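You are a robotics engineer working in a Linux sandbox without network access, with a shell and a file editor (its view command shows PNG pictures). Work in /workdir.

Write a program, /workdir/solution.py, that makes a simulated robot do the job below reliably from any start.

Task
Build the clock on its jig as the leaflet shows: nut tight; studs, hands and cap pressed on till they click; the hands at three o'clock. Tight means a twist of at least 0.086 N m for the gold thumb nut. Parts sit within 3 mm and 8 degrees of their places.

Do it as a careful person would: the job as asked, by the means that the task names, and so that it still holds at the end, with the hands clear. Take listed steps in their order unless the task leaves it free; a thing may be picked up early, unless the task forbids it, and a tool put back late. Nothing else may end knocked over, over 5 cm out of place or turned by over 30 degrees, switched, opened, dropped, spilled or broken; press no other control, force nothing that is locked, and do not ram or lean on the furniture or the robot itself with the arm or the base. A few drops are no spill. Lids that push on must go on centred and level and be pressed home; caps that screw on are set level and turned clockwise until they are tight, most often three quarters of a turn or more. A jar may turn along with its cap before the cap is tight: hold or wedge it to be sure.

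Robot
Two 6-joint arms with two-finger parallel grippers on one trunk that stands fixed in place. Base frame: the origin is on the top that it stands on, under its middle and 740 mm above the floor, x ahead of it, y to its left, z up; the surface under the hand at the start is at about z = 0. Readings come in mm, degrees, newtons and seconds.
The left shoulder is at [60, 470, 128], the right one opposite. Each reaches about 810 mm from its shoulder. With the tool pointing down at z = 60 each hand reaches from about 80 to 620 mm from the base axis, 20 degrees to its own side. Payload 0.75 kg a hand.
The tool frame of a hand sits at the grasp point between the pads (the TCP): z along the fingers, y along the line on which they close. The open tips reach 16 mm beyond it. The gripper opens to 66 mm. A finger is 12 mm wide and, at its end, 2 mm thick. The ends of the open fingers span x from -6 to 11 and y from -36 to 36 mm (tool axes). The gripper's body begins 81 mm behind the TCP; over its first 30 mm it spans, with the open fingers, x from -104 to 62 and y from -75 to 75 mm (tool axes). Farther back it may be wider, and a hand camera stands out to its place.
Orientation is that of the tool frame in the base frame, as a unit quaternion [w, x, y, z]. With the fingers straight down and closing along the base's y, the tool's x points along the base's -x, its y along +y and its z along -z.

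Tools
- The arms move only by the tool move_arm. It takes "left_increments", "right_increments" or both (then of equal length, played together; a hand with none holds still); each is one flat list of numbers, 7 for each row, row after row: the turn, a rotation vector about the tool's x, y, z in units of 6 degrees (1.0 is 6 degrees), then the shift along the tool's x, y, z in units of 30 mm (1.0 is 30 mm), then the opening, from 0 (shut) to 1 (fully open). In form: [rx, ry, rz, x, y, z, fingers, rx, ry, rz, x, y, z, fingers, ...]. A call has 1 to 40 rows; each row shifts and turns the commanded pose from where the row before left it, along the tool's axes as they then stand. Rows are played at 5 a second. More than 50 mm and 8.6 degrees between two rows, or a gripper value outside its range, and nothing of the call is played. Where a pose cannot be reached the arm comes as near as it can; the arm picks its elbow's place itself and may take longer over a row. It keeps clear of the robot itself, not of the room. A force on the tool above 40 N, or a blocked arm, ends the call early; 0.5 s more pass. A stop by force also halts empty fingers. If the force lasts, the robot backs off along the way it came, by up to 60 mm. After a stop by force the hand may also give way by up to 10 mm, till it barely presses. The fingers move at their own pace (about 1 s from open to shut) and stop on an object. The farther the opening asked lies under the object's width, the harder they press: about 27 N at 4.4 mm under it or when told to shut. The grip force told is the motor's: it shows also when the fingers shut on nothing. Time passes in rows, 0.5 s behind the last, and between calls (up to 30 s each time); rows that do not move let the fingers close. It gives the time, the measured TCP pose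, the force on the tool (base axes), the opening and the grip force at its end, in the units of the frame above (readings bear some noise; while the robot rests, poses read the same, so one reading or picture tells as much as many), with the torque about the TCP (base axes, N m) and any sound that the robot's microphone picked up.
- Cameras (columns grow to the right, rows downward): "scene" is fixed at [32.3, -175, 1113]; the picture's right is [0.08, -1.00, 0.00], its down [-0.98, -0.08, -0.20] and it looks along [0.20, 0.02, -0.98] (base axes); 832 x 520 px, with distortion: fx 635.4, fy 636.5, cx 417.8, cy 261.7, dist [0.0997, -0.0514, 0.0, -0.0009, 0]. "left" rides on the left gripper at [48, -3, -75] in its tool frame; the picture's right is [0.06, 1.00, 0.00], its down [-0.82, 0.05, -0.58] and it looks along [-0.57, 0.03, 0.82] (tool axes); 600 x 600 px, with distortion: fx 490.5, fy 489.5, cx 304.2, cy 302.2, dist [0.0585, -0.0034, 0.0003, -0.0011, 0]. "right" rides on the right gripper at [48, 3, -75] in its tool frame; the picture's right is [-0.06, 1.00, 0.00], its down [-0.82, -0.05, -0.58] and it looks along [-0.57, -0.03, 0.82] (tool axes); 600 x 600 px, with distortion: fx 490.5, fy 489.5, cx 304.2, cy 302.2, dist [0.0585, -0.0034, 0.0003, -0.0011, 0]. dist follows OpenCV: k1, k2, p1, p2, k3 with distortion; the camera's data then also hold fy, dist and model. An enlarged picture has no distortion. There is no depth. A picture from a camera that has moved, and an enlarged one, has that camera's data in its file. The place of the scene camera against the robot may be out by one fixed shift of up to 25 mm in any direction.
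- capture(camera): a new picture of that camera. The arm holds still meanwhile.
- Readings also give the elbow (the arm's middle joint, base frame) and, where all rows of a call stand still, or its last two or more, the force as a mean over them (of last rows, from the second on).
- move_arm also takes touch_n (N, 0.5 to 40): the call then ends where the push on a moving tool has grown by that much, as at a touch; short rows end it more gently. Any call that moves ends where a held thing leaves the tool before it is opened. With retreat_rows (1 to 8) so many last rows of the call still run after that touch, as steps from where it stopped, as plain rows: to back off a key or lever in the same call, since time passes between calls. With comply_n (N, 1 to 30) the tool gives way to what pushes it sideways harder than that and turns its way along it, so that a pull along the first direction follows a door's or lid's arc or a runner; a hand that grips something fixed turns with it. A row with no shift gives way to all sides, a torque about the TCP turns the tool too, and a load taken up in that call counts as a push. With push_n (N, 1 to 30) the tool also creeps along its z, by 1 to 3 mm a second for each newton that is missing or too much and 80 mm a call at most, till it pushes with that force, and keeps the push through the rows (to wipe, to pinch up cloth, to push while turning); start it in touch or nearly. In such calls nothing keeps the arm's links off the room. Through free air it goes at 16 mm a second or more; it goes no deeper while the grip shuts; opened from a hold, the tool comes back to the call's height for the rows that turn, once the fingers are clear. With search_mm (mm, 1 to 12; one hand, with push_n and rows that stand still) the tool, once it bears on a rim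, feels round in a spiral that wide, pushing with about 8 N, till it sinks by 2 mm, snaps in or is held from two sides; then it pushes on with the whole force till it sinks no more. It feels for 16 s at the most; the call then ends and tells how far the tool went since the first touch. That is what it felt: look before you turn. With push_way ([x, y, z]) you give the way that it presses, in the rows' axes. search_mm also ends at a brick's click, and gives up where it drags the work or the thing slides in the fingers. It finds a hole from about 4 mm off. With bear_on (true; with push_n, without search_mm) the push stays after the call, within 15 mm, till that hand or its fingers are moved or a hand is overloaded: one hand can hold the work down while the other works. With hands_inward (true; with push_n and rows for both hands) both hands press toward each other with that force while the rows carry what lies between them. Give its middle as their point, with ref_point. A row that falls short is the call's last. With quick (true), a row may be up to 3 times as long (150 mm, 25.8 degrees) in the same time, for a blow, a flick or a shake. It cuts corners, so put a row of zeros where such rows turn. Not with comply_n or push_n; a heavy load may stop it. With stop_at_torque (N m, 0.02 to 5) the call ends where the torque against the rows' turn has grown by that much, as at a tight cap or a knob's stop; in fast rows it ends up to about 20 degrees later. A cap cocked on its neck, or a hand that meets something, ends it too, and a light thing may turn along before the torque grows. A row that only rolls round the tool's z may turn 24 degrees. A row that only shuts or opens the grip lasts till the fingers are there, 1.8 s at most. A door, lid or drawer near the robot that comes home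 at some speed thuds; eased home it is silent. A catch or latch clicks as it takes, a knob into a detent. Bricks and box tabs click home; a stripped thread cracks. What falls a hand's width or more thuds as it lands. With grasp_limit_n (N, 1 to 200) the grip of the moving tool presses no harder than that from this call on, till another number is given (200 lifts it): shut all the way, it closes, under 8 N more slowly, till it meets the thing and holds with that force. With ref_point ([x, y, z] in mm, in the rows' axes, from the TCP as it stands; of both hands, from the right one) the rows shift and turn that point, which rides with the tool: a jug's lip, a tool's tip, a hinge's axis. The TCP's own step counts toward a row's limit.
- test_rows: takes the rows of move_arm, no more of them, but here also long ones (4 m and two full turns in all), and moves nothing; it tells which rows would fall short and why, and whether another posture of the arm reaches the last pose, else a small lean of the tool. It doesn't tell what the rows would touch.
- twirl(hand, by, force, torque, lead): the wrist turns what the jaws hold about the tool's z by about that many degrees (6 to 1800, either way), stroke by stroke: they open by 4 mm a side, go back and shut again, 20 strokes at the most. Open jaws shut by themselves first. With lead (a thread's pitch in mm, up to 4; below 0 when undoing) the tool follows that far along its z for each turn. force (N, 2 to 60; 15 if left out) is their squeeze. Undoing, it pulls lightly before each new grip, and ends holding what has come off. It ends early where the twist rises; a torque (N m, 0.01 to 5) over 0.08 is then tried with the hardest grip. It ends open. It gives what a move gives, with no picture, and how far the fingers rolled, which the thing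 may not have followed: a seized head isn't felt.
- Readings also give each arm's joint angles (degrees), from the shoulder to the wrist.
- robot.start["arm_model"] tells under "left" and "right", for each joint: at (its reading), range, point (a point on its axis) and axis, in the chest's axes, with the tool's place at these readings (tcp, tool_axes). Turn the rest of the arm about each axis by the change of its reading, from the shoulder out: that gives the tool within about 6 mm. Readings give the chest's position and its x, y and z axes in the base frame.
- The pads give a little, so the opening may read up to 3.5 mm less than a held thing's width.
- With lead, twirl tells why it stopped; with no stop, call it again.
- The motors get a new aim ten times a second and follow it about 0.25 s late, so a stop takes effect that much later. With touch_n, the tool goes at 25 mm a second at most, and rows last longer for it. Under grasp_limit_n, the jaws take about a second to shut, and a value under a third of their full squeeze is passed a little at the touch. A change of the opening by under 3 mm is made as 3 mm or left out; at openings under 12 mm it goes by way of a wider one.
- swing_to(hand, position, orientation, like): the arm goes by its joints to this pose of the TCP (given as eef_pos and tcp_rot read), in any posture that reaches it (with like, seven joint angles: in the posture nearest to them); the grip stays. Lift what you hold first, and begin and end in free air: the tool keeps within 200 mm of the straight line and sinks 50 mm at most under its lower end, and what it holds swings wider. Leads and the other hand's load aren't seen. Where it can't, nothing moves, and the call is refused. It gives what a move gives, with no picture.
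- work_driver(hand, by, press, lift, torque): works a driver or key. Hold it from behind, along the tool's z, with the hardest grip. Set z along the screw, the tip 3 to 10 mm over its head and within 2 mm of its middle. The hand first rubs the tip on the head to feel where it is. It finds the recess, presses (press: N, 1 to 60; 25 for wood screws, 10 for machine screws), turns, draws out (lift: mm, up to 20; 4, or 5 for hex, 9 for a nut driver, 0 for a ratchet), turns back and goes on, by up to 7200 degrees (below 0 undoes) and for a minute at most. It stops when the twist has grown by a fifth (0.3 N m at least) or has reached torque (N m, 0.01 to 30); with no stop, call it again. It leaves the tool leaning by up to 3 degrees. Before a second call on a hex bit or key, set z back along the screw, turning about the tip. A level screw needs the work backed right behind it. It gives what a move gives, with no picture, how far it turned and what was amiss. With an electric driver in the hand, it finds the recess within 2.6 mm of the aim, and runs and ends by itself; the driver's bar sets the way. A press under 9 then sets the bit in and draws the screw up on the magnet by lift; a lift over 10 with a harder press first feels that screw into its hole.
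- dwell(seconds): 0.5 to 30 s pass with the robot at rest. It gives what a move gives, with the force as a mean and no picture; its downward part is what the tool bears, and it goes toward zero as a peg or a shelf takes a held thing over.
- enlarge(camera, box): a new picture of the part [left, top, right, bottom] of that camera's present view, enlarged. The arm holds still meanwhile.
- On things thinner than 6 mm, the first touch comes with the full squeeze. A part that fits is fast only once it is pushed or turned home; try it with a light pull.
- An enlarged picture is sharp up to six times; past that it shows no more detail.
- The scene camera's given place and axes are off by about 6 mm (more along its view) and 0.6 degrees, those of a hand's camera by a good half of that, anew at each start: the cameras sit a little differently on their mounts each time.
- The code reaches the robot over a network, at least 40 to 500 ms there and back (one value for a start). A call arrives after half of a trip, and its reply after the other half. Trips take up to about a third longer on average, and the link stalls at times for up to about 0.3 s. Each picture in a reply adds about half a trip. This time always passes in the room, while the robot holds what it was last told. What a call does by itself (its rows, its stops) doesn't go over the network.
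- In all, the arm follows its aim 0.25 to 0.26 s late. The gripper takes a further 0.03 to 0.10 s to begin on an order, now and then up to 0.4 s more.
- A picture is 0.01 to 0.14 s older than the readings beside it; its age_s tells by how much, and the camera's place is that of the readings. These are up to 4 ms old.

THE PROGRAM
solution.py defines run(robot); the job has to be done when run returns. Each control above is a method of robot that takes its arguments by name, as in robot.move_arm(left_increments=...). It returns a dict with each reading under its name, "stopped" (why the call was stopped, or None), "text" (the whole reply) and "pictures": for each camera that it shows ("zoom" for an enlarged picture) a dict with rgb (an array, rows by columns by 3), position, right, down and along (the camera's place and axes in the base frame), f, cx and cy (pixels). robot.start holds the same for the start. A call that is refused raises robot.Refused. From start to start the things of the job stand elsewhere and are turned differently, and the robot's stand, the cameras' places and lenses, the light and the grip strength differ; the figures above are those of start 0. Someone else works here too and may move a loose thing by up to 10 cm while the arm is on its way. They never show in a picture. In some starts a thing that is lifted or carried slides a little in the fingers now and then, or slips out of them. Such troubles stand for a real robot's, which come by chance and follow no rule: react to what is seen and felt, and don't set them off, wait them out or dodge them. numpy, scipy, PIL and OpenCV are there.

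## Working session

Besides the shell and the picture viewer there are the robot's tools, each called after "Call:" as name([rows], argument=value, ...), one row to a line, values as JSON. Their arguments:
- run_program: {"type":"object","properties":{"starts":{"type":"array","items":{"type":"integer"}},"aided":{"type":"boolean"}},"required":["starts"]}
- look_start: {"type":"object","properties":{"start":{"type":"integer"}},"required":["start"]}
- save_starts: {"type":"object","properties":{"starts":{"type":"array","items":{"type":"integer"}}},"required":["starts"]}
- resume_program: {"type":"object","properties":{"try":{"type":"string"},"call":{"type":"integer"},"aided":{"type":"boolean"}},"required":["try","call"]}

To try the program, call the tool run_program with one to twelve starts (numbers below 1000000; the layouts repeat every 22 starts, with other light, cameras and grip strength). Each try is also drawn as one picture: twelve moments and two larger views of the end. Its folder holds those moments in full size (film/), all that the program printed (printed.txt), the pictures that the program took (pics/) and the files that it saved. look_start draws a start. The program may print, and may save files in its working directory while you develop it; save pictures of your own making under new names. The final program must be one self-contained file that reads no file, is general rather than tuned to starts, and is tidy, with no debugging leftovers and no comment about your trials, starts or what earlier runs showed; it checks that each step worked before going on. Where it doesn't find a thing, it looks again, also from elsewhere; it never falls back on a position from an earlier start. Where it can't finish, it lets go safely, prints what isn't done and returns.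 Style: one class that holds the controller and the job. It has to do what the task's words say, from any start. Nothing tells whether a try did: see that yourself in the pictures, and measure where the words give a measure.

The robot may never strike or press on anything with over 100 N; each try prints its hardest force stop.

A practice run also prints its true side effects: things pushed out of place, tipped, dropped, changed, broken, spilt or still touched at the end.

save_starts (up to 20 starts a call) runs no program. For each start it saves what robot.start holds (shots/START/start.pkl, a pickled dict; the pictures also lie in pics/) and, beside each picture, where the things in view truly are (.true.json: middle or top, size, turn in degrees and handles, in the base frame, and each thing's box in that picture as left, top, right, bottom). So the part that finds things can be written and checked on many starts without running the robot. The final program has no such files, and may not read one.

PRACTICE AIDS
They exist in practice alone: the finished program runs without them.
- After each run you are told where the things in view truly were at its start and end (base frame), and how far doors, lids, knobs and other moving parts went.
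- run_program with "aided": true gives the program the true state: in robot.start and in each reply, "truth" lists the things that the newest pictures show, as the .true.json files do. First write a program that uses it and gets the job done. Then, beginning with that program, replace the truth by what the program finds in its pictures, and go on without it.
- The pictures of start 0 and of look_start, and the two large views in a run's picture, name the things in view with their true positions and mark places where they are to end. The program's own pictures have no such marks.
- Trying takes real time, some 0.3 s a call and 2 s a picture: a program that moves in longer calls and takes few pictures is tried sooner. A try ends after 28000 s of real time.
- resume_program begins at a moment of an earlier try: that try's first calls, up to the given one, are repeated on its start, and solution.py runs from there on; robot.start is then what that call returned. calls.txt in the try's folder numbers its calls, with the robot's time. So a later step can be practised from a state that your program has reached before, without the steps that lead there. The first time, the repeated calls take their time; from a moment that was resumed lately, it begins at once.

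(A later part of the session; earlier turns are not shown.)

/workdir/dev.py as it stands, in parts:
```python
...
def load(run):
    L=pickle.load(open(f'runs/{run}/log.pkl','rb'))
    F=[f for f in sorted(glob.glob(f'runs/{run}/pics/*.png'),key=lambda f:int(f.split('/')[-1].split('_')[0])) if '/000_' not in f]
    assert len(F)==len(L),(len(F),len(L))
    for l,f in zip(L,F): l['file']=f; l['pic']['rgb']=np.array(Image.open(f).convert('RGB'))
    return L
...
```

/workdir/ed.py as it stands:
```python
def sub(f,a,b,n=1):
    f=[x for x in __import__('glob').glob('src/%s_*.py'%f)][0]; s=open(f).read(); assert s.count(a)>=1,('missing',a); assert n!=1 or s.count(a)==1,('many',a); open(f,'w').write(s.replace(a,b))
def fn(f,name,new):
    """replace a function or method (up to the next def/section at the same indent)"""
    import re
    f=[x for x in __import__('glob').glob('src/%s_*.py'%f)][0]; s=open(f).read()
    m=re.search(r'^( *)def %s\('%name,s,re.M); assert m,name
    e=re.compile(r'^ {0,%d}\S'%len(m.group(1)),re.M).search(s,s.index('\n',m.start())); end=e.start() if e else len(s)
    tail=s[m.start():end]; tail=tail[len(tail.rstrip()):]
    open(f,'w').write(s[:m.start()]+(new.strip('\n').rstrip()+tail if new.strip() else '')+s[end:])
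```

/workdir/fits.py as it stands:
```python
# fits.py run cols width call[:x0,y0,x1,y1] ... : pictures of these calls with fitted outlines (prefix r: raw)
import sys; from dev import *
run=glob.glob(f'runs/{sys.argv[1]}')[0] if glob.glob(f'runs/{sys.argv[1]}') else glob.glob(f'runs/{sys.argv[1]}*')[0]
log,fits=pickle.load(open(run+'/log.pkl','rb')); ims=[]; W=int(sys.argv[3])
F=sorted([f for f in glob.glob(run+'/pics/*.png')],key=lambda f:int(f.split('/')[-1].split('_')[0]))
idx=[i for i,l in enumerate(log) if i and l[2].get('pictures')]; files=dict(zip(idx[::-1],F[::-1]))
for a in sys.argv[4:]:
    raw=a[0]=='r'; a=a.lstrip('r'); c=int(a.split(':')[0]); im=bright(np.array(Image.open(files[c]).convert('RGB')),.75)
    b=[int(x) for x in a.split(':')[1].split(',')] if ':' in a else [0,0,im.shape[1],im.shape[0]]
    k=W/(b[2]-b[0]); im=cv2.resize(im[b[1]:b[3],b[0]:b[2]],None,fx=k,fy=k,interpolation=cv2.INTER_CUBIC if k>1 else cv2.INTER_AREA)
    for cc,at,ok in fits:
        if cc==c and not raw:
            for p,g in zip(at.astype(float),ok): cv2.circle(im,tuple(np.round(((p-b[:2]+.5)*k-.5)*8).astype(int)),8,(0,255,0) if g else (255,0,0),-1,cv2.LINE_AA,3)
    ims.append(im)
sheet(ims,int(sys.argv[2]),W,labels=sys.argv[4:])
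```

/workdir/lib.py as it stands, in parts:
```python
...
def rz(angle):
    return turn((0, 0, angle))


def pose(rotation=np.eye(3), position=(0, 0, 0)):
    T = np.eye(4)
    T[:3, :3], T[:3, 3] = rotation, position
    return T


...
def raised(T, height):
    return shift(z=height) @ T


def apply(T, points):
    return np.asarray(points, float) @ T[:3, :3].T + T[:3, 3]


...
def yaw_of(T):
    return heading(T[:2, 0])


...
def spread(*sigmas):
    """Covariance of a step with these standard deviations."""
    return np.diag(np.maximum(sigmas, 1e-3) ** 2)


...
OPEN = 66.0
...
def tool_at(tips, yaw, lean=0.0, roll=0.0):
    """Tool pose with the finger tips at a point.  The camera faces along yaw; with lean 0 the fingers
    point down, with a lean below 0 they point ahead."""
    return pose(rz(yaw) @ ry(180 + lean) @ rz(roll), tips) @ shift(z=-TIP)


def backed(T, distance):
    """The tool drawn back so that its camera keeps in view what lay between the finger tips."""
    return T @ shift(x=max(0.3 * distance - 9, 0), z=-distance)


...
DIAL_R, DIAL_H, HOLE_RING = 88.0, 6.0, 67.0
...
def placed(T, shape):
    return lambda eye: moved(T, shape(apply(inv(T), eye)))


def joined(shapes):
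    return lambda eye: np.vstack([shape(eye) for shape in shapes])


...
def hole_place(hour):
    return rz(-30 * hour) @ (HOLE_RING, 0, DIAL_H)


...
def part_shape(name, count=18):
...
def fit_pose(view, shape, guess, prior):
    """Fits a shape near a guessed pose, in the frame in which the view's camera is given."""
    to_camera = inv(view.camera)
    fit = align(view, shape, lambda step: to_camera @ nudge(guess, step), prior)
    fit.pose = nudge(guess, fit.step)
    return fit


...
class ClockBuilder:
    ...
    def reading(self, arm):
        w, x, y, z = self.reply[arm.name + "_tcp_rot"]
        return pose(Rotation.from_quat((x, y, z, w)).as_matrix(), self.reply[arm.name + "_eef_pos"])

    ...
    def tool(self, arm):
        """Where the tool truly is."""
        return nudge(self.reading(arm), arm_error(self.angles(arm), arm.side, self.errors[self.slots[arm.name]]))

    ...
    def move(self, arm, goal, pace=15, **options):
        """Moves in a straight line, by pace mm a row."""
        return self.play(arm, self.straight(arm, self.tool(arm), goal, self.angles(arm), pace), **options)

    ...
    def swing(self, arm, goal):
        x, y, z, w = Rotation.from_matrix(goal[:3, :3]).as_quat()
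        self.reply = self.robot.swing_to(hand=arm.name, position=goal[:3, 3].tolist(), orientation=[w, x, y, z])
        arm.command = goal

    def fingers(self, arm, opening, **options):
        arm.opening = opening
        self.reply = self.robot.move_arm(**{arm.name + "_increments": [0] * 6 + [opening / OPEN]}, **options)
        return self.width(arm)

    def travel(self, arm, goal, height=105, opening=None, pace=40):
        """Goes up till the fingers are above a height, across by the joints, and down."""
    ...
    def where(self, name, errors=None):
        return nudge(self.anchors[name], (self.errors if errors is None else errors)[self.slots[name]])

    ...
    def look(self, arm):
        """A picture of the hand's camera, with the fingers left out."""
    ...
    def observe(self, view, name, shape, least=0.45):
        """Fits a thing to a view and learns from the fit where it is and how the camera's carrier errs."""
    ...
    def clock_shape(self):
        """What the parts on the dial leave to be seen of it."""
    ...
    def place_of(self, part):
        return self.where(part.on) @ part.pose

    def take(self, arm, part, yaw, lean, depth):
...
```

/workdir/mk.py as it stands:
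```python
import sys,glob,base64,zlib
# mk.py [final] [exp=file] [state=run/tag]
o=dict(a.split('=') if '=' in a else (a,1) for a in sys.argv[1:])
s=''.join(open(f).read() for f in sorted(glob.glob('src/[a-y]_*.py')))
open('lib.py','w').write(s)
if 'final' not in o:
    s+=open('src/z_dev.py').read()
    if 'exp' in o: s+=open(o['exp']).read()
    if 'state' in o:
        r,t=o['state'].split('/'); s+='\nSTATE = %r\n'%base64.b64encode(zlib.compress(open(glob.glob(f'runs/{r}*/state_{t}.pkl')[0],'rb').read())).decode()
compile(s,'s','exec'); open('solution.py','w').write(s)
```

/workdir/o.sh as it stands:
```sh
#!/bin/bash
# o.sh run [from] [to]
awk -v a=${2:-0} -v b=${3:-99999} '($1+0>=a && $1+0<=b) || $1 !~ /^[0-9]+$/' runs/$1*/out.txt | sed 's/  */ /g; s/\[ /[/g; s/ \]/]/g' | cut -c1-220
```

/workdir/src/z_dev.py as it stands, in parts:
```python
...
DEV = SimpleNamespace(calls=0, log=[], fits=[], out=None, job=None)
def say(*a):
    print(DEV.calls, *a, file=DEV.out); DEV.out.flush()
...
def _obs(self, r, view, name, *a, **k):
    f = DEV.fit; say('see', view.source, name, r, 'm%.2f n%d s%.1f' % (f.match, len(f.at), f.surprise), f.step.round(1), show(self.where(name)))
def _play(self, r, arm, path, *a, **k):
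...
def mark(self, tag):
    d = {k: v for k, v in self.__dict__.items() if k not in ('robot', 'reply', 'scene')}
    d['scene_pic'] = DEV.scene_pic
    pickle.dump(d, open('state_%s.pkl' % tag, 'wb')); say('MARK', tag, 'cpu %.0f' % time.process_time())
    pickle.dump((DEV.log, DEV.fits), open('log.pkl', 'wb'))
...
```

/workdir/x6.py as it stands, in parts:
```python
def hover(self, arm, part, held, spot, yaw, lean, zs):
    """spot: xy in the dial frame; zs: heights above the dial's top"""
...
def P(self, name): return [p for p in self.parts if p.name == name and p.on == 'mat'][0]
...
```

```bash
cd /workdir && ./o.sh 020 | grep -v "see right"
```

```text
1 539s main/run r n2 tips [302.6 -189.6 81.1] err [0.8 0.8 4.1] 1.2 F [1 1 -6] w 38.3
2 543s travel/take r n15 tips [295.8 -416.8 50.5] err [1.3 2.9 0.7] 1.3 F [1 0 4] w 66.1
4 545s take/main r n4 tips [298. -417. 30.8] err [2. 2.3 0.] 1.1 F [1 -1 4] w 31.9
5 part 0.8333333333333334 [-0.1 0.02 -0. -0. -0. 0.]
6 547s take/main r n4 tips [298.9 -417.5 22.2] err [3. 1.8 0.4] 0.8 F [2 -1 5] w 31.9
7 548s take/main r n2 tips [297. -417.9 18.] err [1.2 1.5 0.1] 0.6 F [0 -1 5] w 31.9
8 549s take/main r n2 tips [296.2 -418.3 15.9] err [0.4 1.1 0.9] 0.5 F [1 1 4] w 31.9
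10 fingers 0 -> 16.5 26.7
10 grip [0.8 -1.08 20.13]
11 552s take/main r n5 tips [298.6 -417.3 40.7] err [2.3 0.8 0.8] 0.7 F [1 0 -8] w 16.5
12 held 1.0 [-0.02 -0.1 0.2 0. -0.68 -0.] [0.78 -0.1 20.33]
13 555s travel/hover r n12 tips [295. -255.6 85.3] err [0.9 -3.3 4.3] 0.7 F [1 1 4] w 16.5
14 held m0.96 [0.1 0. -0.1 -0. -0.1 -0.] off [0.33 -4.42 28.86] tilt 1.0 yaw 57.9
15 558s hover/main r n6 tips [294.5 -251.2 72.8] err [0.3 0.5 2.7] 0.4 F [1 0 4] w 16.5
16 held m0.67 [0. 0. -0. 0. 0.1 0.] off [0.6 0.57 16.76] tilt 1.0 yaw 57.8
17 559s hover/main r n3 tips [295.3 -250.9 67.4] err [1. 0.7 1.3] 0.6 F [0 1 4] w 16.5
18 held m0.54 [0. 0. -0. 0. 0. 0.] off [0.87 0.78 11.26] tilt 1.2 yaw 57.9
19 560s hover/main r n2 tips [294.2 -251.6 64.9] err [-0.1 0.1 1.8] 0.2 F [0 0 4] w 16.5
20 held m0.46 [0.1 0. -0.1 -0. 0.3 0.] off [0.02 0.09 8.64] tilt 0.6 yaw 57.9
20 MARK over3 cpu 3
21 562s main/run r n2 tips [293.9 -252. 60.9] err [-0.3 -0.3 0.7] 0.1 F [1 2 4] w 16.5
22 held m0.38 [-0. 0. 0. -0. -0.2 -0.] off [-0.1 -0.04 4.82] tilt 1.0 yaw 57.9
23 563s main/run r n2 tips [294.5 -251.3 57.5] err [0.3 0.5 0.3] 0.1 F [0 0 5] w 16.5
24 held m0.45 [3.6 0.5 0.4 0. -1.9 -0.] off [-1.37 -2.78 0.84] tilt 2.5 yaw 57.9
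25 564s main/run r n2 tips [294.5 -251.7 56.8] err [0.3 0.1 2.7] 0.2 F [0 1 14] w 16.5
26 held m0.47 [3.4 0.5 0.4 0. -1.7 -0.] off [-1.24 -2.78 0.35] tilt 2.4 yaw 57.9
27 !! move_arm None ['heard: snap']
27 566s main/run r n2 tips [294.7 -251.5 55.6] err [0.4 0.3 4.5] 0.3 F [-3 -4 20] w 16.5
28 held m0.50 [2.9 0.5 0.3 0. -1.5 -0.] off [-1.23 -2.34 -0.94] tilt 2.3 yaw 57.7
29 567s main/run r n3 tips [294.6 -251.5 54.9] err [0.2 0.3 6.8] 0.5 F [-6 -5 22] w 16.5
30 held m0.55 [3. 0.4 0.3 -0. -1.7 -0.] off [-1.03 -2.2 -1.57] tilt 2.8 yaw 57.7
31 569s main/run r n4 tips [295. -250.5 52.7] err [0.4 1.2 7.7] 1.1 F [-6 -5 25] w 16.5
32 held m0.77 [3.2 0.3 0.4 -0. -2.4 -0.] off [-0.61 -1.47 -3.96] tilt 4.0 yaw 57.7
33 fingers 30 -> 29.9 0.0
34 571s main/run r n2 tips [301.7 -250. 70.] err [0.8 2. 2.9] 0.9 F [1 1 -7] w 30.4
35 stud 0.5116279069767442 [-0.03 0.07 8.87 -0. -0. 0.]
36 574s travel/take r n12 tips [283.2 -323.2 51.2] err [1.1 1.5 1.1] 0.2 F [0 1 5] w 65.5
38 576s take/main r n4 tips [284.9 -322.7 33.] err [1.5 1.6 2.1] 0.6 F [1 1 5] w 26.4
39 part 1.0 [-0.13 -0.02 -0. 0. -0. 0.]
40 578s take/main r n4 tips [284.1 -323.4 21.2] err [1. 0.9 -0.8] 0.3 F [1 1 4] w 26.4
41 579s take/main r n2 tips [282.8 -324.8 17.6] err [-0.4 -0.4 -0.4] 0.4 F [1 1 5] w 26.4
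42 580s take/main r n1 tips [282.6 -324.7 14.6] err [-0.5 -0.3 -0.4] 0.5 F [1 0 4] w 26.4
44 fingers 0 -> 11.6 27.1
44 grip [-0.42 0.45 19.3]
45 582s take/main r n5 tips [285.1 -323.4 40.9] err [2.1 1.3 1.8] 0.7 F [0 1 -8] w 11.6
46 held 1.0 [-0. -0.04 -0.05 -0.05 0.45 0.] [-0.42 -0.04 19.24]
47 586s travel/hover r n11 tips [262.1 -244.4 81.2] err [1.4 -0.7 1.3] 0.6 F [0 1 4] w 11.6
48 held m0.89 [0.1 0. -0. 0. 0.3 -0.] off [1.13 -1.38 25.73] tilt 0.8 yaw 47.4
49 587s hover/main r n4 tips [262.3 -243.1 71.2] err [1.6 0.4 2.1] 0.6 F [1 0 4] w 11.6
50 held m0.83 [0. 0. -0. 0. 0.2 -0.] off [1.79 0.82 16.26] tilt 0.3 yaw 47.3
51 589s hover/main r n3 tips [261. -244.2 66.] err [0.3 -0.6 0.9] 0.5 F [1 0 4] w 11.6
52 held m0.67 [0. 0. 0. 0. 0. -0.] off [0.35 -0.62 10.87] tilt 0.2 yaw 47.4
53 590s hover/main r n2 tips [260.8 -242.9 62.9] err [0.1 0.8 0.9] 0.5 F [0 0 4] w 11.6
54 held m0.83 [0.1 0. -0.1 -0. 0.6 0.] off [0.08 0.55 7.82] tilt 0.8 yaw 47.9
54 MARK over4 cpu 6
55 591s main/run r n2 tips [260.9 -244.1 59.3] err [0.3 -0.5 0.1] 0.1 F [1 4 5] w 11.6
56 held m0.78 [0.1 -0.1 -0.1 -0.1 0.7 0.] off [0.35 -0.65 4.27] tilt 1.1 yaw 47.4
57 593s main/run r n2 tips [260.7 -245. 56.] err [0. -1.2 -0.2] 0.5 F [0 0 5] w 11.6
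58 held m0.40 [-0.8 -1.2 -0.2 -0.2 0.6 0.] off [1.67 -0.51 1.37] tilt 1.2 yaw 47.7
59 594s main/run r n2 tips [261.5 -243.6 56.3] err [0.8 0.1 3.2] 0.1 F [0 0 15] w 11.6
60 held m0.39 [-0.6 -0.9 -0.1 -0.1 0. 0.] off [1.59 0.07 1.18] tilt 0.5 yaw 47.5
61 !! move_arm None ['heard: snap']
61 596s main/run r n3 tips [260.8 -243.7 54.8] err [-0. 0. 4.7] 0.2 F [-2 -2 21] w 11.6
62 held m0.53 [-2. -0.8 -0.2 -0.1 0.1 -0.] off [1.73 1.33 -0.18] tilt 0.3 yaw 47.4
63 597s main/run r n3 tips [261.1 -243.2 53.6] err [0.2 0.5 6.6] 0.6 F [-5 -4 22] w 11.6
64 held m0.50 [-2.1 -1. -0.1 -0.4 -0.9 -0.] off [2.34 1.82 -1.35] tilt 1.1 yaw 47.4
65 599s main/run r n4 tips [261.5 -243. 52.] err [0.7 0.7 8.] 0.6 F [-4 -4 22] w 11.6
66 held m0.40 [-1.7 -1. -0.3 -0.4 1.1 0.] off [2.49 2.05 -2.7] tilt 1.0 yaw 47.4
67 fingers 30 -> 26.1 0.0
68 !! move_arm None ['heard: pop']
68 604s main/run r n2 tips [267.6 -243.2 68.6] err [-0.1 2.2 1.7] 0.5 F [1 2 -6] w 29.6
69 stud 1.0 [0.12 -0.1 -0.2 0. 0. -0.]
69 MARK end cpu 8
```

```bash
cd /workdir && c=200,130,400,330; python3 fits.py 020 4 330 12:$c 14:$c 20:$c 28:$c 35:200,80,400,280 54:$c 62:$c 69; python3 -c "
import pickle
log,_=pickle.load(open('runs/020_start0/log.pkl','rb'))
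for l in log[65:]: print(l[0],l[2].get('right_eef_pos'), l[2].get('right_contact_force'),l[2].keys() if l[0]=='move_arm' and 'pop' in l[2]['text'] else '')
"
```

```text
move_arm [263.5, -232.9, 68.5] [-4.4, -4.3, 22.5] 
capture None None 
move_arm [269.6, -235.8, 68.5] [-0.7, -6.8, 23.0] 
move_arm [269.4, -233.5, 85.3] [1.1, 2.1, -6.2] dict_keys(['stopped', 'text', 'time_s', 'left_eef_pos', 'left_tcp_rot', 'left_contact_force', 'left_moment', 'left_gripper_width', 'left_gripper_force', 'left_joint angles', 'left_elbow', 'right_eef_pos', 'right_tcp_rot', 'right_contact_force', 'right_moment', 'right_gripper_width', 'right_gripper_force', 'right_joint angles', 'right_elbow', "right joints allow a turn about the tool's z of", 'chest position', 'chest axes', 'heard', 'pictures', 'dev'])
capture None None 
```

View /workdir/v/a.png

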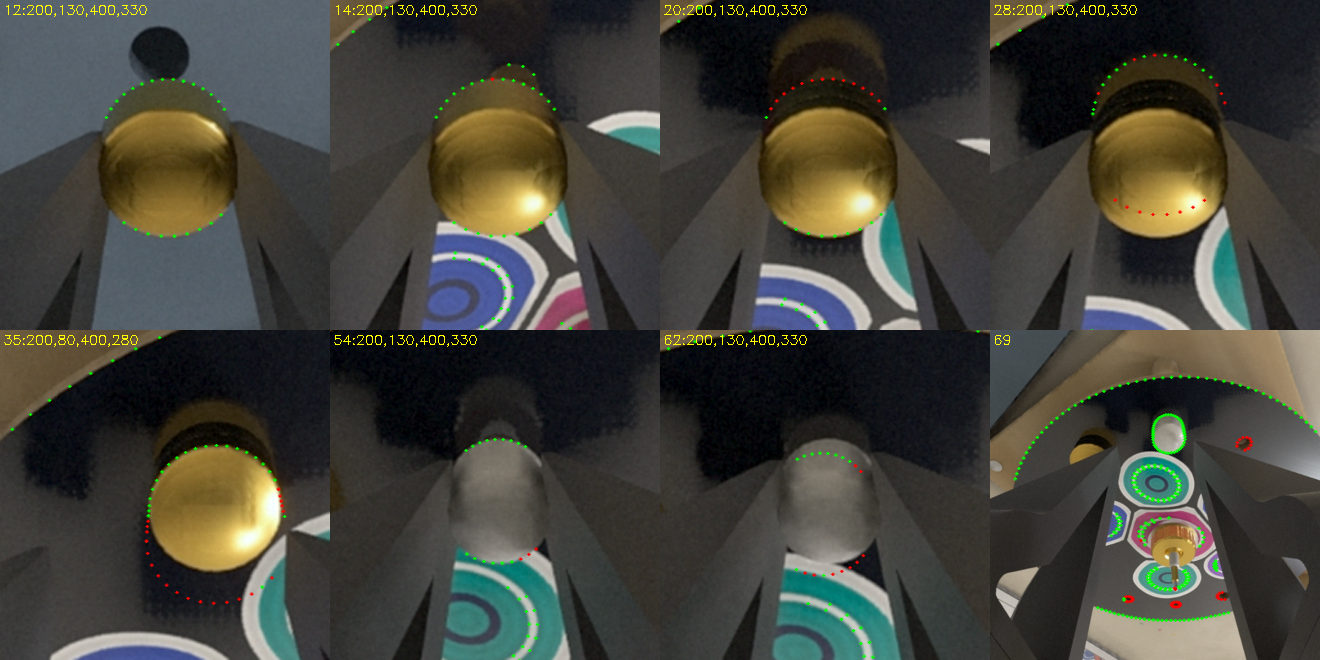

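```bash
cd /workdir && cat xc.py > x6.py && cat >> x6.py <<'E'
def main(self):
    R = self.right
    # press the loose stud from above
    top = lambda z: tool_at(apply(self.where('dial'), hole_place(4) + (0, 0, 12 + z)), 60)
    self.move(R, top(12), 5, opening=0); self.fingers(R, 0)
    for z in (6, 3, 0, -2, -4, -6): self.move(R, top(z), 3, learn=0.5 * (z > 2))
    self.look(R); self.move(R, top(10), 4)
    for name, seat, blade in (('hour hand', 13, -90), ('minute hand', 21, 0), ('cap', 29, None)):
        part = P(self, name); yaw0 = yaw_of(self.place_of(part))
        yaw = {'hour hand': 70, 'minute hand': 110, 'cap': 20}[name]
        held = self.take(R, part, yaw, 0, 3)
        goal, see = hover(self, R, part, held, (0, 0), 50 if blade is None else yaw + blade - yaw0, 0, (52, 44, 40, 38, 36.5))
        mark(self, name[:3])
        for z in list(np.arange(34, seat, -3)) + [seat, seat - 2, seat - 4, seat - 6]:
            self.move(R, goal(z), 3, learn=0); heard = self.reply.get('heard'); see()
            if heard: break
        self.move(R, raised(self.tool(R), 0.3), learn=0)
        self.fingers(R, 30); self.move(R, raised(self.tool(R), 15)); view = self.look(R)
        part.on, part.pose = 'dial', pose(rz(blade or 0), (0, 0, DIAL_H + seat))
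        self.observe(view, 'dial', self.clock_shape())
        fit = fit_pose(view, part_shape(name), self.place_of(part), spread(.1, .1, 2, 0, 0, 3 * (blade is not None))); say('part', fit.match, fit.step)
E
python3 mk.py exp=x6.py state=020_start0/end
```

```text
(no output)
```

Call:
resume_program(try="020_start0", call=410)

```text
start 0: the program ran to its end; ended at 718 s after 133 calls; force stops 0; side effects: none; picture: runs/021_start0/film.png
truly, at the start (base frame, mm): clock movement middle [436.0, 119.0, 30.0], turned -3.0 degrees; poured dial middle [261.0, -19.0, 43.0], turned -41.0 degrees; rubber washer middle [340.0, -316.0, 22.0], turned 98.0 degrees; steel washer middle [347.0, -369.0, 21.0], turned 98.0 degrees; gold thumb nut middle [354.0, -421.0, 16.0], turned 98.0 degrees; gold stud middle [261.0, -472.0, 14.0], turned 98.0 degrees; gold stud middle [300.0, -418.0, 14.0], turned 98.0 degrees; gold stud middle [203.0, -383.0, 14.0], turned 98.0 degrees; gold stud middle [209.0, -430.0, 14.0], turned 98.0 degrees; pearl stud middle [196.0, -335.0, 14.0], turned 98.0 degrees; pearl stud middle [248.0, -376.0, 14.0], turned 98.0 degrees; pearl stud middle [216.0, -478.0, 14.0], turned 98.0 degrees; pearl stud middle [288.0, -323.0, 14.0], turned 98.0 degrees; pearl stud middle [255.0, -424.0, 14.0], turned 98.0 degrees; pearl stud middle [307.0, -465.0, 14.0], turned 98.0 degrees; pearl stud middle [294.0, -370.0, 14.0], turned 98.0 degrees
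truly, at the end (base frame, mm): poured dial middle [299.0, -184.0, 49.0], turned -90.0 degrees; steel washer middle [299.0, -184.0, 53.0], turned 108.0 degrees; gold thumb nut middle [298.0, -185.0, 59.0], turned 21.0 degrees; gold stud middle [261.0, -472.0, 14.0], turned 98.0 degrees; gold stud middle [203.0, -383.0, 14.0], turned 98.0 degrees; pearl stud middle [196.0, -335.0, 14.0], turned 98.0 degrees; pearl stud middle [307.0, -465.0, 14.0], turned 98.0 degrees; pearl stud middle [242.0, -329.0, 14.0], turned 98.0 degrees; short hour hand middle [297.0, -203.0, 70.0], turned -94.0 degrees; long minute hand middle [330.0, -176.0, 54.0], turned 50.0 degrees; black end cap middle [298.0, -185.0, 87.0], turned 127.0 degrees; blue tile middle [298.0, 370.0, 5.0], turned 88.0 degrees; blue tile middle [383.0, 370.0, 5.0], turned 92.0 degrees; dial rest middle [261.0, -19.0, 20.0], turned 114.0 degrees; teal tile middle [298.0, 289.0, 5.0], turned 90.0 degrees; teal tile middle [213.0, 370.0, 5.0], turned -180.0 degrees
```

```bash
cd /workdir && ./o.sh 021 | grep -v "see right"
```

```text
1 602s main/run r n2 tips [261.5 -243.7 77.] err [0.4 -0.4 1.3] 0.8 F [1 0 -5] w 0.0
2 fingers 0 -> 0.0 21.5
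3 604s main/run r n3 tips [260.6 -243.4 69.7] err [-0.4 0. -0.2] 0.2 F [1 0 5] w 0.0
4 605s main/run r n1 tips [261.5 -243.7 67.4] err [0.5 -0.2 0.5] 0.3 F [0 1 5] w 0.0
5 606s main/run r n2 tips [260.9 -243.4 64.5] err [0. -0. 0.6] 0.1 F [1 0 4] w 0.0
6 607s main/run r n1 tips [261.3 -243.2 63.6] err [0.4 0.2 1.7] 0.1 F [0 2 16] w 0.0
7 608s main/run r n2 tips [261.4 -243.2 63.5] err [0.4 0.1 3.7] 0.5 F [-2 -1 18] w 0.0
8 609s main/run r n2 tips [261.4 -243.1 63.4] err [0.4 0.2 5.7] 0.5 F [-3 -3 26] w 0.0
10 610s main/run r n3 tips [261.9 -242.6 74.1] err [0.9 0.7 0.3] 0.6 F [2 2 -6] w 0.0
11 612s travel/take r n9 tips [391.3 -311.1 49.4] err [1.5 0.6 0.5] 0.5 F [1 0 4] w 66.1
13 614s take/main r n4 tips [392.9 -309.1 31.7] err [2.6 1.1 1.7] 0.2 F [1 0 4] w 29.0
14 part 0.7446808510638298 [0.03 -0.01 -0. 0. -0. 0.12]
15 616s take/main r n4 tips [392.5 -310. 22.3] err [2. 0.2 1.4] 0.6 F [2 0 4] w 29.0
16 617s take/main r n2 tips [390.6 -309.4 17.2] err [0.3 0.8 0.3] 0.6 F [1 0 4] w 29.0
17 618s take/main r n2 tips [390.4 -309.7 15.9] err [0. 0.5 1.9] 0.4 F [-2 -1 3] w 29.0
19 fingers 0 -> 13.3 27.3
19 grip [0.15 -0.27 19.4]
20 621s take/main r n5 tips [390.3 -309.8 41.9] err [0.1 0.3 2.6] 0.1 F [1 0 -7] w 13.3
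21 held 0.6515151515151515 [-0.08 0.02 0.02 -0.66 0.28 0.] [0.07 0.02 19.42]
22 624s travel/hover r n9 tips [296.7 -188.1 108.8] err [1.6 -2.5 1.6] 0.7 F [-4 -4 -3] w 13.3
23 held m0.64 [0.1 0.1 0. -0.2 1.5 0.1] off [1.63 -2.41 53.68] tilt 1.7 yaw -89.7
24 626s hover/main r n4 tips [295.4 -186.1 101.] err [0.4 -0.6 1.9] 0.6 F [0 1 4] w 13.3
25 held m0.56 [0.1 0. 0.1 -0.3 2.6 0.4] off [0.32 -0.75 45.62] tilt 2.6 yaw -89.6
26 627s hover/main r n2 tips [294.6 -186. 96.8] err [-0.4 -0.5 1.7] 0.3 F [1 1 4] w 13.3
27 held m0.50 [0. 0. 0.2 -0.1 1.4 0.2] off [-0.16 -0.21 41.6] tilt 1.5 yaw -89.7
28 628s hover/main r n2 tips [296.3 -186.4 93.6] err [1.3 -0.8 0.4] 0.4 F [1 1 5] w 13.3
29 held m0.62 [0.1 -0. 0.1 -0.3 3.1 0.9] off [1.19 -1.12 38.24] tilt 3.4 yaw -90.6
30 629s hover/main r n1 tips [295.2 -185.6 91.8] err [0.2 0.1 0.1] 0.1 F [0 -1 4] w 13.3
31 held m0.56 [-0. 0. 0.3 -0.4 2.2 0.7] off [0.32 -0.03 36.39] tilt 2.6 yaw -90.1
31 MARK hou cpu 3
32 630s main/run r n1 tips [295.2 -185. 89.3] err [0.4 0.7 0.1] 0.2 F [0 1 4] w 13.3
33 held m0.59 [0. 0. 0.2 -0.3 1.8 0.1] off [0.18 0.81 34.01] tilt 2.4 yaw -89.7
34 632s main/run r n2 tips [296. -185. 86.4] err [0.9 0.5 0.4] 0.5 F [5 6 2] w 13.3
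35 held m0.58 [-0.1 -0. 0.1 -0.2 -0.4 0.5] off [1.14 0.64 31.19] tilt 0.8 yaw -89.9
36 633s main/run r n2 tips [295.9 -184.6 85.] err [0.8 0.9 1.9] 0.5 F [0 -1 10] w 13.3
37 held m0.66 [0.3 -0.2 -0.4 0.1 0.5 2.] off [0.96 0.63 30.23] tilt 0.4 yaw -91.5
38 634s main/run r n2 tips [296. -184.5 84.4] err [0.9 1.1 4.4] 0.6 F [-1 0 17] w 13.3
39 held m0.62 [0.4 -0.1 -0.3 -0. 1.8 2.4] off [0.97 0.81 29.6] tilt 1.5 yaw -91.9
40 636s main/run r n3 tips [295. -185.1 77.3] err [-0. 0.5 0.1] 0.2 F [1 1 4] w 13.0
41 held m0.54 [0.5 0. -0.3 -0. 1.2 1.6] off [-0.25 -0.35 22.06] tilt 1.4 yaw -91.2
42 637s main/run r n1 tips [295. -185.4 73.9] err [0. 0.1 -0.2] 0.3 F [0 1 4] w 13.0
43 held m0.47 [0.4 0.2 -0.3 0.1 -0. 1.2] off [-0.08 0.01 19.13] tilt 0.4 yaw -90.7
44 638s main/run r n1 tips [295. -185.3 71.9] err [0.1 0.3 0.8] 0.4 F [0 2 7] w 13.0
45 held m0.47 [0.4 0.1 -0.4 0.1 -0.3 2.1] off [0.01 0.1 17.25] tilt 0.6 yaw -91.6
46 639s main/run r n2 tips [295.4 -185.5 69.9] err [0.5 0. 1.8] 0.4 F [0 0 8] w 13.0
47 held m0.49 [0.2 0.3 -0.2 -0. 1.3 2.1] off [0.01 0.1 14.98] tilt 1.3 yaw -91.6
48 641s main/run r n2 tips [295.2 -185.4 68.5] err [0.2 0.3 2.4] 0.4 F [0 -1 8] w 13.0
49 held m0.46 [-0. -0.1 -0.3 0.1 -1.6 4.3] off [0.27 0.21 13.58] tilt 1.8 yaw -93.8
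50 642s main/run r n2 tips [295.3 -185.4 67.7] err [0.3 0.2 3.7] 0.3 F [2 0 15] w 13.0
51 held m0.40 [1. -0.5 0.1 -0.3 -1.7 3.7] off [0.29 -0.86 12.56] tilt 2.0 yaw -93.2
52 643s main/run r n2 tips [295.3 -185.4 67.6] err [0.2 0.2 5.5] 0.4 F [-1 -2 19] w 13.0
53 held m0.31 [1.1 -0.5 -0. -0.3 -1.7 3.7] off [0.27 -0.91 12.5] tilt 2.1 yaw -93.2
54 644s main/run r n1 tips [295.2 -185.5 69.5] err [-0.2 -0.1 1.6] 0.4 F [5 6 -5] w 13.0
55 fingers 30 -> 30.2 0.1
56 646s main/run r n2 tips [297.2 -184.5 90.3] err [1.7 0.9 3.9] 0.6 F [0 2 -6] w 30.2
57 part 0.6813186813186813 [0.1 -0.06 0.29 0. 0. -3.05]
58 650s travel/take r n14 tips [441.6 -444.9 47.9] err [2.5 3.4 -1.1] 1.0 F [0 1 3] w 66.1
60 652s take/main r n4 tips [442.3 -443.8 32.2] err [3.7 3. 2.3] 1.1 F [1 0 4] w 28.1
61 part 0.40425531914893614 [0.07 -2.36 0. -0. -0. 0.21]
62 654s take/main r n5 tips [441.3 -446.9 21.6] err [2.5 2.4 0.7] 0.8 F [2 0 3] w 28.1
63 655s take/main r n2 tips [440.2 -447.3 17.6] err [1.5 2. 0.7] 0.6 F [1 0 4] w 28.1
64 656s take/main r n2 tips [439.4 -448.9 14.8] err [0.7 0.7 0.8] 0.2 F [1 1 4] w 28.1
66 fingers 0 -> 13.6 27.1
66 grip [0.36 -0.21 19.14]
67 659s take/main r n5 tips [442.4 -446.5 40.3] err [3.9 2.5 1.4] 1.0 F [0 0 -7] w 13.6
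68 held 0.45454545454545453 [0.15 -0.43 -0.1 0.14 -1.96 0.] [0.5 -0.43 19.04]
69 664s travel/hover r n19 tips [294.7 -188.7 108.5] err [-0.7 -4. 2.] 0.8 F [-3 -2 -2] w 13.6
70 held m0.51 [0.1 0.3 -0.1 -0.1 0.2 0.3] off [-0.72 -3.56 53.6] tilt 2.3 yaw 0.9
71 666s hover/main r n4 tips [295.8 -184.7 104.5] err [0.3 0.1 6.] 1.2 F [0 0 4] w 13.6
72 held m0.51 [0.1 0.3 -0.1 0.1 0.3 0.3] off [0.23 0.74 49.77] tilt 2.5 yaw 0.3
73 667s hover/main r n4 tips [294.2 -184.8 96.7] err [-1.1 0.2 2.1] 0.6 F [0 0 4] w 13.6
74 held m0.47 [0.2 0.3 -0.1 0. 0.2 0.4] off [-1.08 0.46 42.32] tilt 2.0 yaw 0.7
75 669s hover/main r n2 tips [296.5 -186.6 93.8] err [1.1 -1.4 1.] 0.5 F [-4 -6 1] w 13.6
76 held m0.47 [0.1 0.3 -0.1 -0.1 0.1 0.4] off [0.87 -1.11 39.05] tilt 2.1 yaw 0.3
77 670s hover/main r n1 tips [295.2 -183.8 92.6] err [-0.1 1.2 1.4] 0.4 F [0 1 5] w 13.6
78 held m0.51 [0.1 0.2 -0.1 0. 0.1 0.4] off [-0.1 1.35 37.78] tilt 2.1 yaw 0.4
78 MARK min cpu 8
79 671s main/run r n2 tips [295.9 -184.9 89.6] err [0.6 0.3 0.8] 0.2 F [-4 -4 3] w 13.6
80 held m0.55 [0.1 0.3 0.1 -0.1 -0.2 0.5] off [0.59 0.6 34.88] tilt 2.2 yaw 0.4
81 673s main/run r n2 tips [296.3 -184.6 89.6] err [1. 0.5 3.9] 0.4 F [2 1 11] w 13.6
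82 held m0.52 [0.2 0.3 -0.1 -0. 0.7 1.1] off [0.74 0.77 34.94] tilt 1.3 yaw -0.0
83 674s main/run r n3 tips [297.8 -184. 89.1] err [2.3 1.1 6.4] 0.7 F [3 2 14] w 13.3
84 held m0.59 [1. 0.3 0. -0.2 10. 4.7] off [1.46 1.21 34.27] tilt 7.7 yaw -3.6
85 676s main/run r n4 tips [298.5 -184.2 87.7] err [3. 0.9 8.1] 0.9 F [1 -1 17] w 13.3
86 held m0.21 [0.3 0.1 0. 0.1 0.2 -1.1] off [3.03 1.24 32.98] tilt 2.4 yaw 1.9
87 678s main/run r n4 tips [299.6 -183.5 85.7] err [4. 1.3 9.2] 1.6 F [5 2 19] w 13.3
88 held m0.14 [-0.3 -0. -0. 0. 0.2 0.5] off [4.69 1.53 30.99] tilt 3.0 yaw 0.1
89 680s main/run r n4 tips [299.7 -183.6 85.6] err [4.1 1.2 10.2] 1.6 F [1 -1 19] w 13.0
90 held m0.18 [-0.5 0.2 0.1 0. -0.2 -0.6] off [4.94 1.91 30.78] tilt 3.5 yaw 1.4
91 682s main/run r n5 tips [299.9 -183.6 85.3] err [4.3 1.2 11.9] 1.7 F [-2 -4 19] w 13.0
92 held m0.21 [-0.9 1. 0.1 0.2 -3.2 0.8] off [5.35 2.84 30.57] tilt 6.4 yaw -0.1
93 684s main/run r n5 tips [301.3 -182.7 83.7] err [5.7 2. 12.3] 2.1 F [3 -1 23] w 13.0
94 held m0.20 [-1.4 1. -0.1 0.4 -0.9 -0.6] off [7.19 3.77 29.03] tilt 4.5 yaw 1.1
95 686s main/run r n6 tips [301.7 -182.4 83.2] err [6. 2.2 13.9] 2.2 F [-1 -4 21] w 13.0
96 held m0.19 [-1.3 -0. -0.1 -0. -0.7 0.4] off [7.71 3.03 28.53] tilt 4.5 yaw 0.2
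97 687s main/run r n1 tips [302. -182.2 88.6] err [0.1 0.1 5.3] 0.8 F [3 3 -5] w 13.0
98 fingers 30 -> 30.2 0.0
99 689s main/run r n2 tips [301.8 -182.4 110.1] err [0.4 -0.5 6.2] 1.0 F [1 2 -6] w 30.2
100 part 0.18085106382978725 [-0.05 0.03 -5.65 0. -0. 0.63]
101 692s travel/take r n11 tips [385.8 -459.9 49.8] err [2.2 2.5 0.9] 1.0 F [2 0 4] w 66.1
103 694s take/main r n4 tips [388.8 -459.2 31.8] err [3.9 2.8 1.9] 0.9 F [1 0 4] w 26.1
104 part 0.7916666666666666 [0.02 -0.03 0. -0. 0. -0.]
105 696s take/main r n4 tips [387.5 -460. 22.2] err [2.4 2.1 1.3] 0.6 F [2 0 5] w 26.1
106 697s take/main r n3 tips [386.2 -460. 17.3] err [1.1 2.1 0.4] 0.7 F [2 0 5] w 26.1
107 698s take/main r n2 tips [385.1 -461.7 13.9] err [0. 0.6 -0.1] 0.3 F [0 0 4] w 26.1
109 fingers 0 -> 11.3 27.1
109 grip [0.51 -0.29 18.51]
110 701s take/main r n5 tips [389.6 -459.5 41.2] err [4.1 2.1 2.9] 0.7 F [1 0 -7] w 11.3
111 held 1.0 [0.26 0.02 -0.13 -0.03 1.29 0.] [0.76 0.02 18.38]
112 704s travel/hover r n12 tips [298.6 -186.7 108.6] err [3.1 -1.6 2.6] 1.1 F [-1 -1 -3] w 11.3
113 held m0.75 [0.1 0. -0.1 -0. 0.5 0.] off [2.88 -2.15 54.6] tilt 1.4 yaw 37.7
114 706s hover/main r n4 tips [297.8 -185. 102.9] err [2.2 -0.2 5.1] 1.1 F [1 0 3] w 11.3
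115 held m0.89 [-0. -0.1 -0. -0. 0.1 0.] off [2.45 -0.2 48.82] tilt 0.5 yaw 38.3
116 708s hover/main r n4 tips [296.7 -184.7 96.9] err [1.2 0.2 2.9] 0.7 F [1 0 5] w 11.3
117 held m0.95 [0. 0. -0.1 -0.1 0.3 0.] off [1.12 0.22 42.79] tilt 1.3 yaw 38.3
118 709s hover/main r n2 tips [295.6 -184.7 93.] err [0.2 0.2 1.] 0.4 F [0 0 4] w 11.3
119 held m0.85 [0. 0. -0. -0. 0.3 0.] off [0.41 0.58 39.25] tilt 1.4 yaw 37.9
120 710s hover/main r n1 tips [295.7 -185.6 91.] err [0.2 -0.6 0.5] 0.5 F [1 1 5] w 11.3
121 held m0.80 [0. 0. -0.1 -0. 0.3 0.] off [0.27 -0.52 36.96] tilt 1.4 yaw 37.8
121 MARK cap cpu 13
122 711s main/run r n1 tips [295.2 -185.5 88.7] err [-0.2 -0.5 0.7] 0.2 F [-4 -4 2] w 11.3
123 held m0.90 [0.1 0. -0.1 -0. 0.6 0.] off [-0.25 -0.56 34.71] tilt 2.1 yaw 37.8
124 712s main/run r n2 tips [295. -186. 85.8] err [-0.4 -0.9 0.7] 0.2 F [0 0 5] w 11.3
125 held m0.72 [0. -0. -0. 0. 0.4 -0.] off [-0.35 -0.76 31.94] tilt 2.1 yaw 37.9
126 714s main/run r n1 tips [295.2 -185.7 85.6] err [-0.3 -0.5 2.6] 0.1 F [1 0 12] w 11.3
127 held m0.74 [0. -0. -0. 0. 0.4 -0.] off [-0.26 -0.56 31.65] tilt 1.9 yaw 37.9
128 !! move_arm None ['heard: snap']
128 715s main/run r n2 tips [294.8 -185.6 84.8] err [-0.7 -0.5 3.7] 0.3 F [-1 0 16] w 11.3
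129 held m0.56 [0.1 -0.1 -0.1 0. 0.8 -0.] off [-0.62 -0.99 30.71] tilt 2.3 yaw 38.1
130 716s main/run r n1 tips [294.8 -185.6 86.8] err [-0.2 0.3 1.9] 0.5 F [5 6 -5] w 11.3
131 fingers 30 -> 30.2 0.0
132 718s main/run r n2 tips [295.7 -185.4 107.2] err [0.5 -0.2 3.8] 1.1 F [2 1 -6] w 30.2
133 part 0.3541666666666667 [0.07 -0.06 2.13 0. 0. -0.]
133 MARK end cpu 13
```

```bash
cd /workdir && python3 -c "
import pickle,glob
for r in ('016','018','019','020','021'):
  log,_=pickle.load(open(glob.glob('runs/%s*/log.pkl'%r)[0],'rb'))
  print(r,[(i,l[0],l[2]['heard']) for i,l in enumerate(log) if 'heard' in l[2]])
print(log[9][2].keys(), log[9][2]['text'])
"; c=150,80,450,380; python3 fits.py 021 4 330 14:150,0,450,300 21:$c 31:$c 53:$c 57:150,0,450,300 61 68 78
```

```text
016 []
018 []
019 []
020 [(27, 'move_arm', 'snap'), (61, 'move_arm', 'snap'), (68, 'move_arm', 'pop')]
021 [(128, 'move_arm', 'snap')]
dict_keys(['stopped', 'text', 'taken', 'pictures']) taken
```

View /workdir/v/a.png

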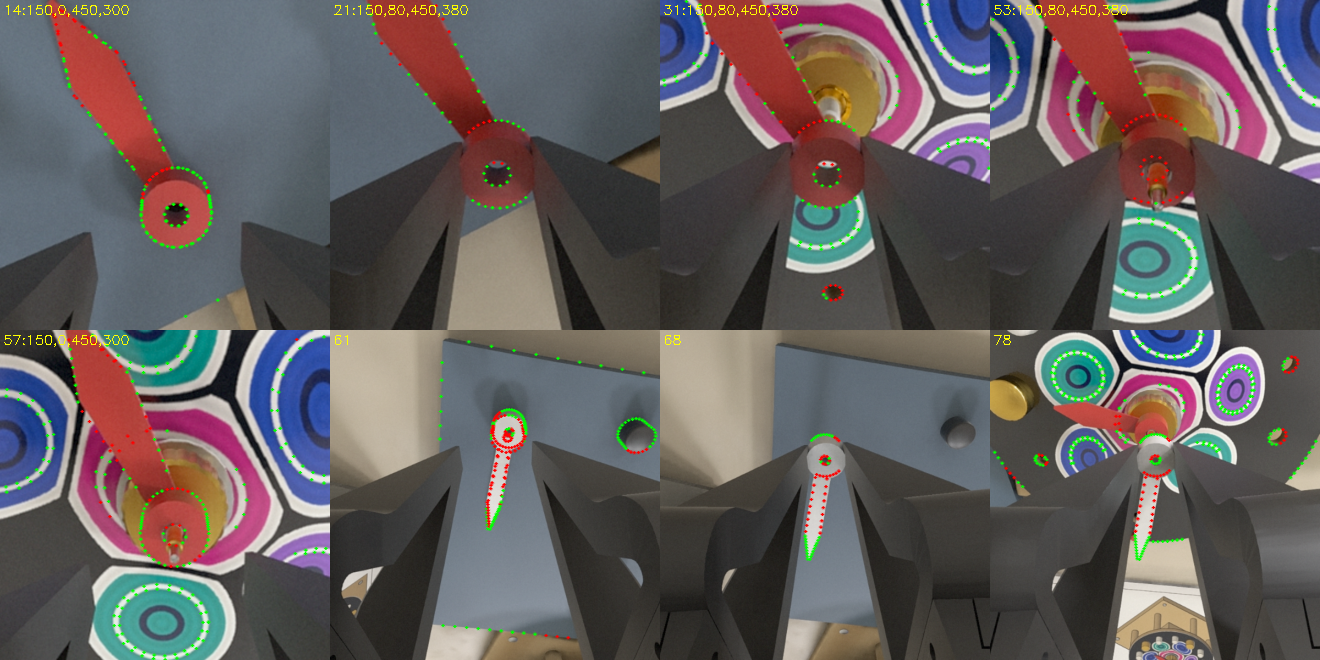

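```bash
cd /workdir && cat > p.py <<'E'
from ed import *
sub('z','''    f = DEV.fit; say('see',''','''    DEV.log[view.call][2].setdefault('seen', {})[name] = inv(view.camera) @ self.where(name)
    f = DEV.fit; say('see',''')
E
python3 p.py; cat xc.py > x6.py && cat >> x6.py <<'E'
def main(self):
    R = self.right
    self.move(R, raised(self.tool(R), 60)); self.swing(R, self.reading(R)); R.lag *= 0
    for name in ('hour hand', 'minute hand', 'cap', 'gold stud', 'pearl stud'):
        part = max([p for p in self.parts if p.name == name and p.on == 'mat'], key=lambda p: p.pose[0, 3])
        for yaw, lean, d in ((20, 0, 40), (100, 20, 40), (-40, -25, 40)):
            self.travel(R, backed(tool_at(apply(self.place_of(part), (15 * ('hand' in name), 0, 3)), yaw, lean), d), opening=OPEN)
            self.observe(self.look(R), 'mat', joined([mat_shape] + [placed(p.pose, part_shape(p.name, 12)) for p in self.parts if p.on == "mat" and p.name != 'minute hand']))
    part = P(self, 'hour hand'); yaw0 = yaw_of(self.place_of(part))
    held = self.take(R, part, 70, 0, 3)
    goal, see = hover(self, R, part, held, (0, 0), 70 - 90 - yaw0, 0, (48, 41, 37))
    z = lambda: (inv(self.where('dial')) @ self.tool(R) @ held)[2, 3] - DIAL_H
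    for k in range(20):
        self.move(R, goal(z() - 3), 3, learn=0); see()
        if z() < 14.2: break
    self.move(R, raised(self.tool(R), -0.1), learn=0)
    self.fingers(R, 26); self.move(R, raised(self.tool(R), 15)); self.look(R)
    part.on, part.pose = 'dial', pose(rz(-90), (0, 0, DIAL_H + 13))
    def side():
        self.travel(R, tool_at(apply(self.where('dial'), (0, -5, DIAL_H + 48)), 45, -45), opening=OPEN); self.observe(self.look(R), 'dial', self.clock_shape())
    side()
    mark(self, 'loose')
    top = lambda z: tool_at(apply(self.where('dial'), (0, 0, DIAL_H + z)), 50)
    self.travel(R, top(45), opening=8); self.observe(self.look(R), 'dial', self.clock_shape())
    for h in (38, 30, 24, 21, 19, 17, 15, 13):
        self.move(R, top(h), 3, learn=0.5 * (h > 22)); heard = self.reply.get('heard'); self.observe(self.look(R), 'dial', self.clock_shape())
        if heard or self.reply['right_contact_force'][2] > 29: break
    self.move(R, top(45), 4, learn=0)
    side()
E
python3 mk.py exp=x6.py state=020_start0/end
```

```text
(no output)
```

Call:
resume_program(try="020_start0", call=410)

```text
start 0: the program ran to its end; ended at 661 s after 27 calls; force stops 1, the hardest at 40 N; side effects: none; picture: runs/022_start0/film.png
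truly, at the start (base frame, mm): clock movement middle [436.0, 119.0, 30.0], turned -3.0 degrees; poured dial middle [261.0, -19.0, 43.0], turned -41.0 degrees; rubber washer middle [340.0, -316.0, 22.0], turned 98.0 degrees; steel washer middle [347.0, -369.0, 21.0], turned 98.0 degrees; gold thumb nut middle [354.0, -421.0, 16.0], turned 98.0 degrees; gold stud middle [261.0, -472.0, 14.0], turned 98.0 degrees; gold stud middle [300.0, -418.0, 14.0], turned 98.0 degrees; gold stud middle [203.0, -383.0, 14.0], turned 98.0 degrees; gold stud middle [209.0, -430.0, 14.0], turned 98.0 degrees; pearl stud middle [196.0, -335.0, 14.0], turned 98.0 degrees; pearl stud middle [248.0, -376.0, 14.0], turned 98.0 degrees; pearl stud middle [216.0, -478.0, 14.0], turned 98.0 degrees; pearl stud middle [288.0, -323.0, 14.0], turned 98.0 degrees; pearl stud middle [255.0, -424.0, 14.0], turned 98.0 degrees; pearl stud middle [307.0, -465.0, 14.0], turned 98.0 degrees; pearl stud middle [294.0, -370.0, 14.0], turned 98.0 degrees
truly, at the end (base frame, mm): clock movement middle [311.0, -185.0, 57.0], turned -90.0 degrees; poured dial middle [299.0, -184.0, 49.0], turned -90.0 degrees; steel washer middle [299.0, -185.0, 53.0], turned 109.0 degrees; gold thumb nut middle [298.0, -185.0, 59.0], turned 21.0 degrees; gold stud middle [261.0, -472.0, 14.0], turned 98.0 degrees; gold stud middle [299.0, -251.0, 55.0], turned 148.0 degrees; gold stud middle [203.0, -383.0, 14.0], turned 98.0 degrees; gold stud middle [209.0, -430.0, 14.0], turned 98.0 degrees; pearl stud middle [196.0, -335.0, 14.0], turned 98.0 degrees; pearl stud middle [248.0, -377.0, 14.0], turned 98.0 degrees; pearl stud middle [265.0, -242.0, 55.0], turned 138.0 degrees; pearl stud middle [255.0, -424.0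, 14.0], turned 98.0 degrees; pearl stud middle [307.0, -465.0, 14.0], turned 98.0 degrees; pearl stud middle [294.0, -370.0, 14.0], turned 98.0 degrees; pearl stud middle [242.0, -329.0, 14.0], turned 98.0 degrees; short hour hand middle [397.0, -326.0, 15.0], turned -82.0 degrees
Traceback (most recent call last):
  File "solution.py", line 1138, in run
    main(self); mark(self, 'end')
    ~~~~^^^^^^
  File "solution.py", line 1170, in main
    self.travel(R, backed(tool_at(apply(self.place_of(part), (15 * ('hand' in name), 0, 3)), yaw, lean), d), opening=OPEN)
    ~~~~~~~~~~~^^^^^^^^^^^^^^^^^^^^^^^^^^^^^^^^^^^^^^^^^^^^^^^^^^^^^^^^^^^^^^^^^^^^^^^^^^^^^^^^^^^^^^^^^^^^^^^^^^^^^^^^^^^
  File "solution.py", line 750, in travel
    raise Unfinished("the %s arm was stopped on its way" % arm.name)
<run_path>.Unfinished: the right arm was stopped on its way
```

```bash
cd /workdir && ./o.sh 022 32 | grep -v "see right"
```

```text
 File "solution.py", line 1138, in run
 main(self); mark(self, 'end')
 ~~~~^^^^^^
 File "solution.py", line 1170, in main
 self.travel(R, backed(tool_at(apply(self.place_of(part), (15 * ('hand' in name), 0, 3)), yaw, lean), d), opening=OPEN)
 ~~~~~~~~~~~^^^^^^^^^^^^^^^^^^^^^^^^^^^^^^^^^^^^^^^^^^^^^^^^^^^^^^^^^^^^^^^^^^^^^^^^^^^^^^^^^^^^^^^^^^^^^^^^^^^^^^^^^^^
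 File "solution.py", line 750, in travel
 raise Unfinished("the %s arm was stopped on its way" % arm.name)
<run_path>.Unfinished: the right arm was stopped on its way
```

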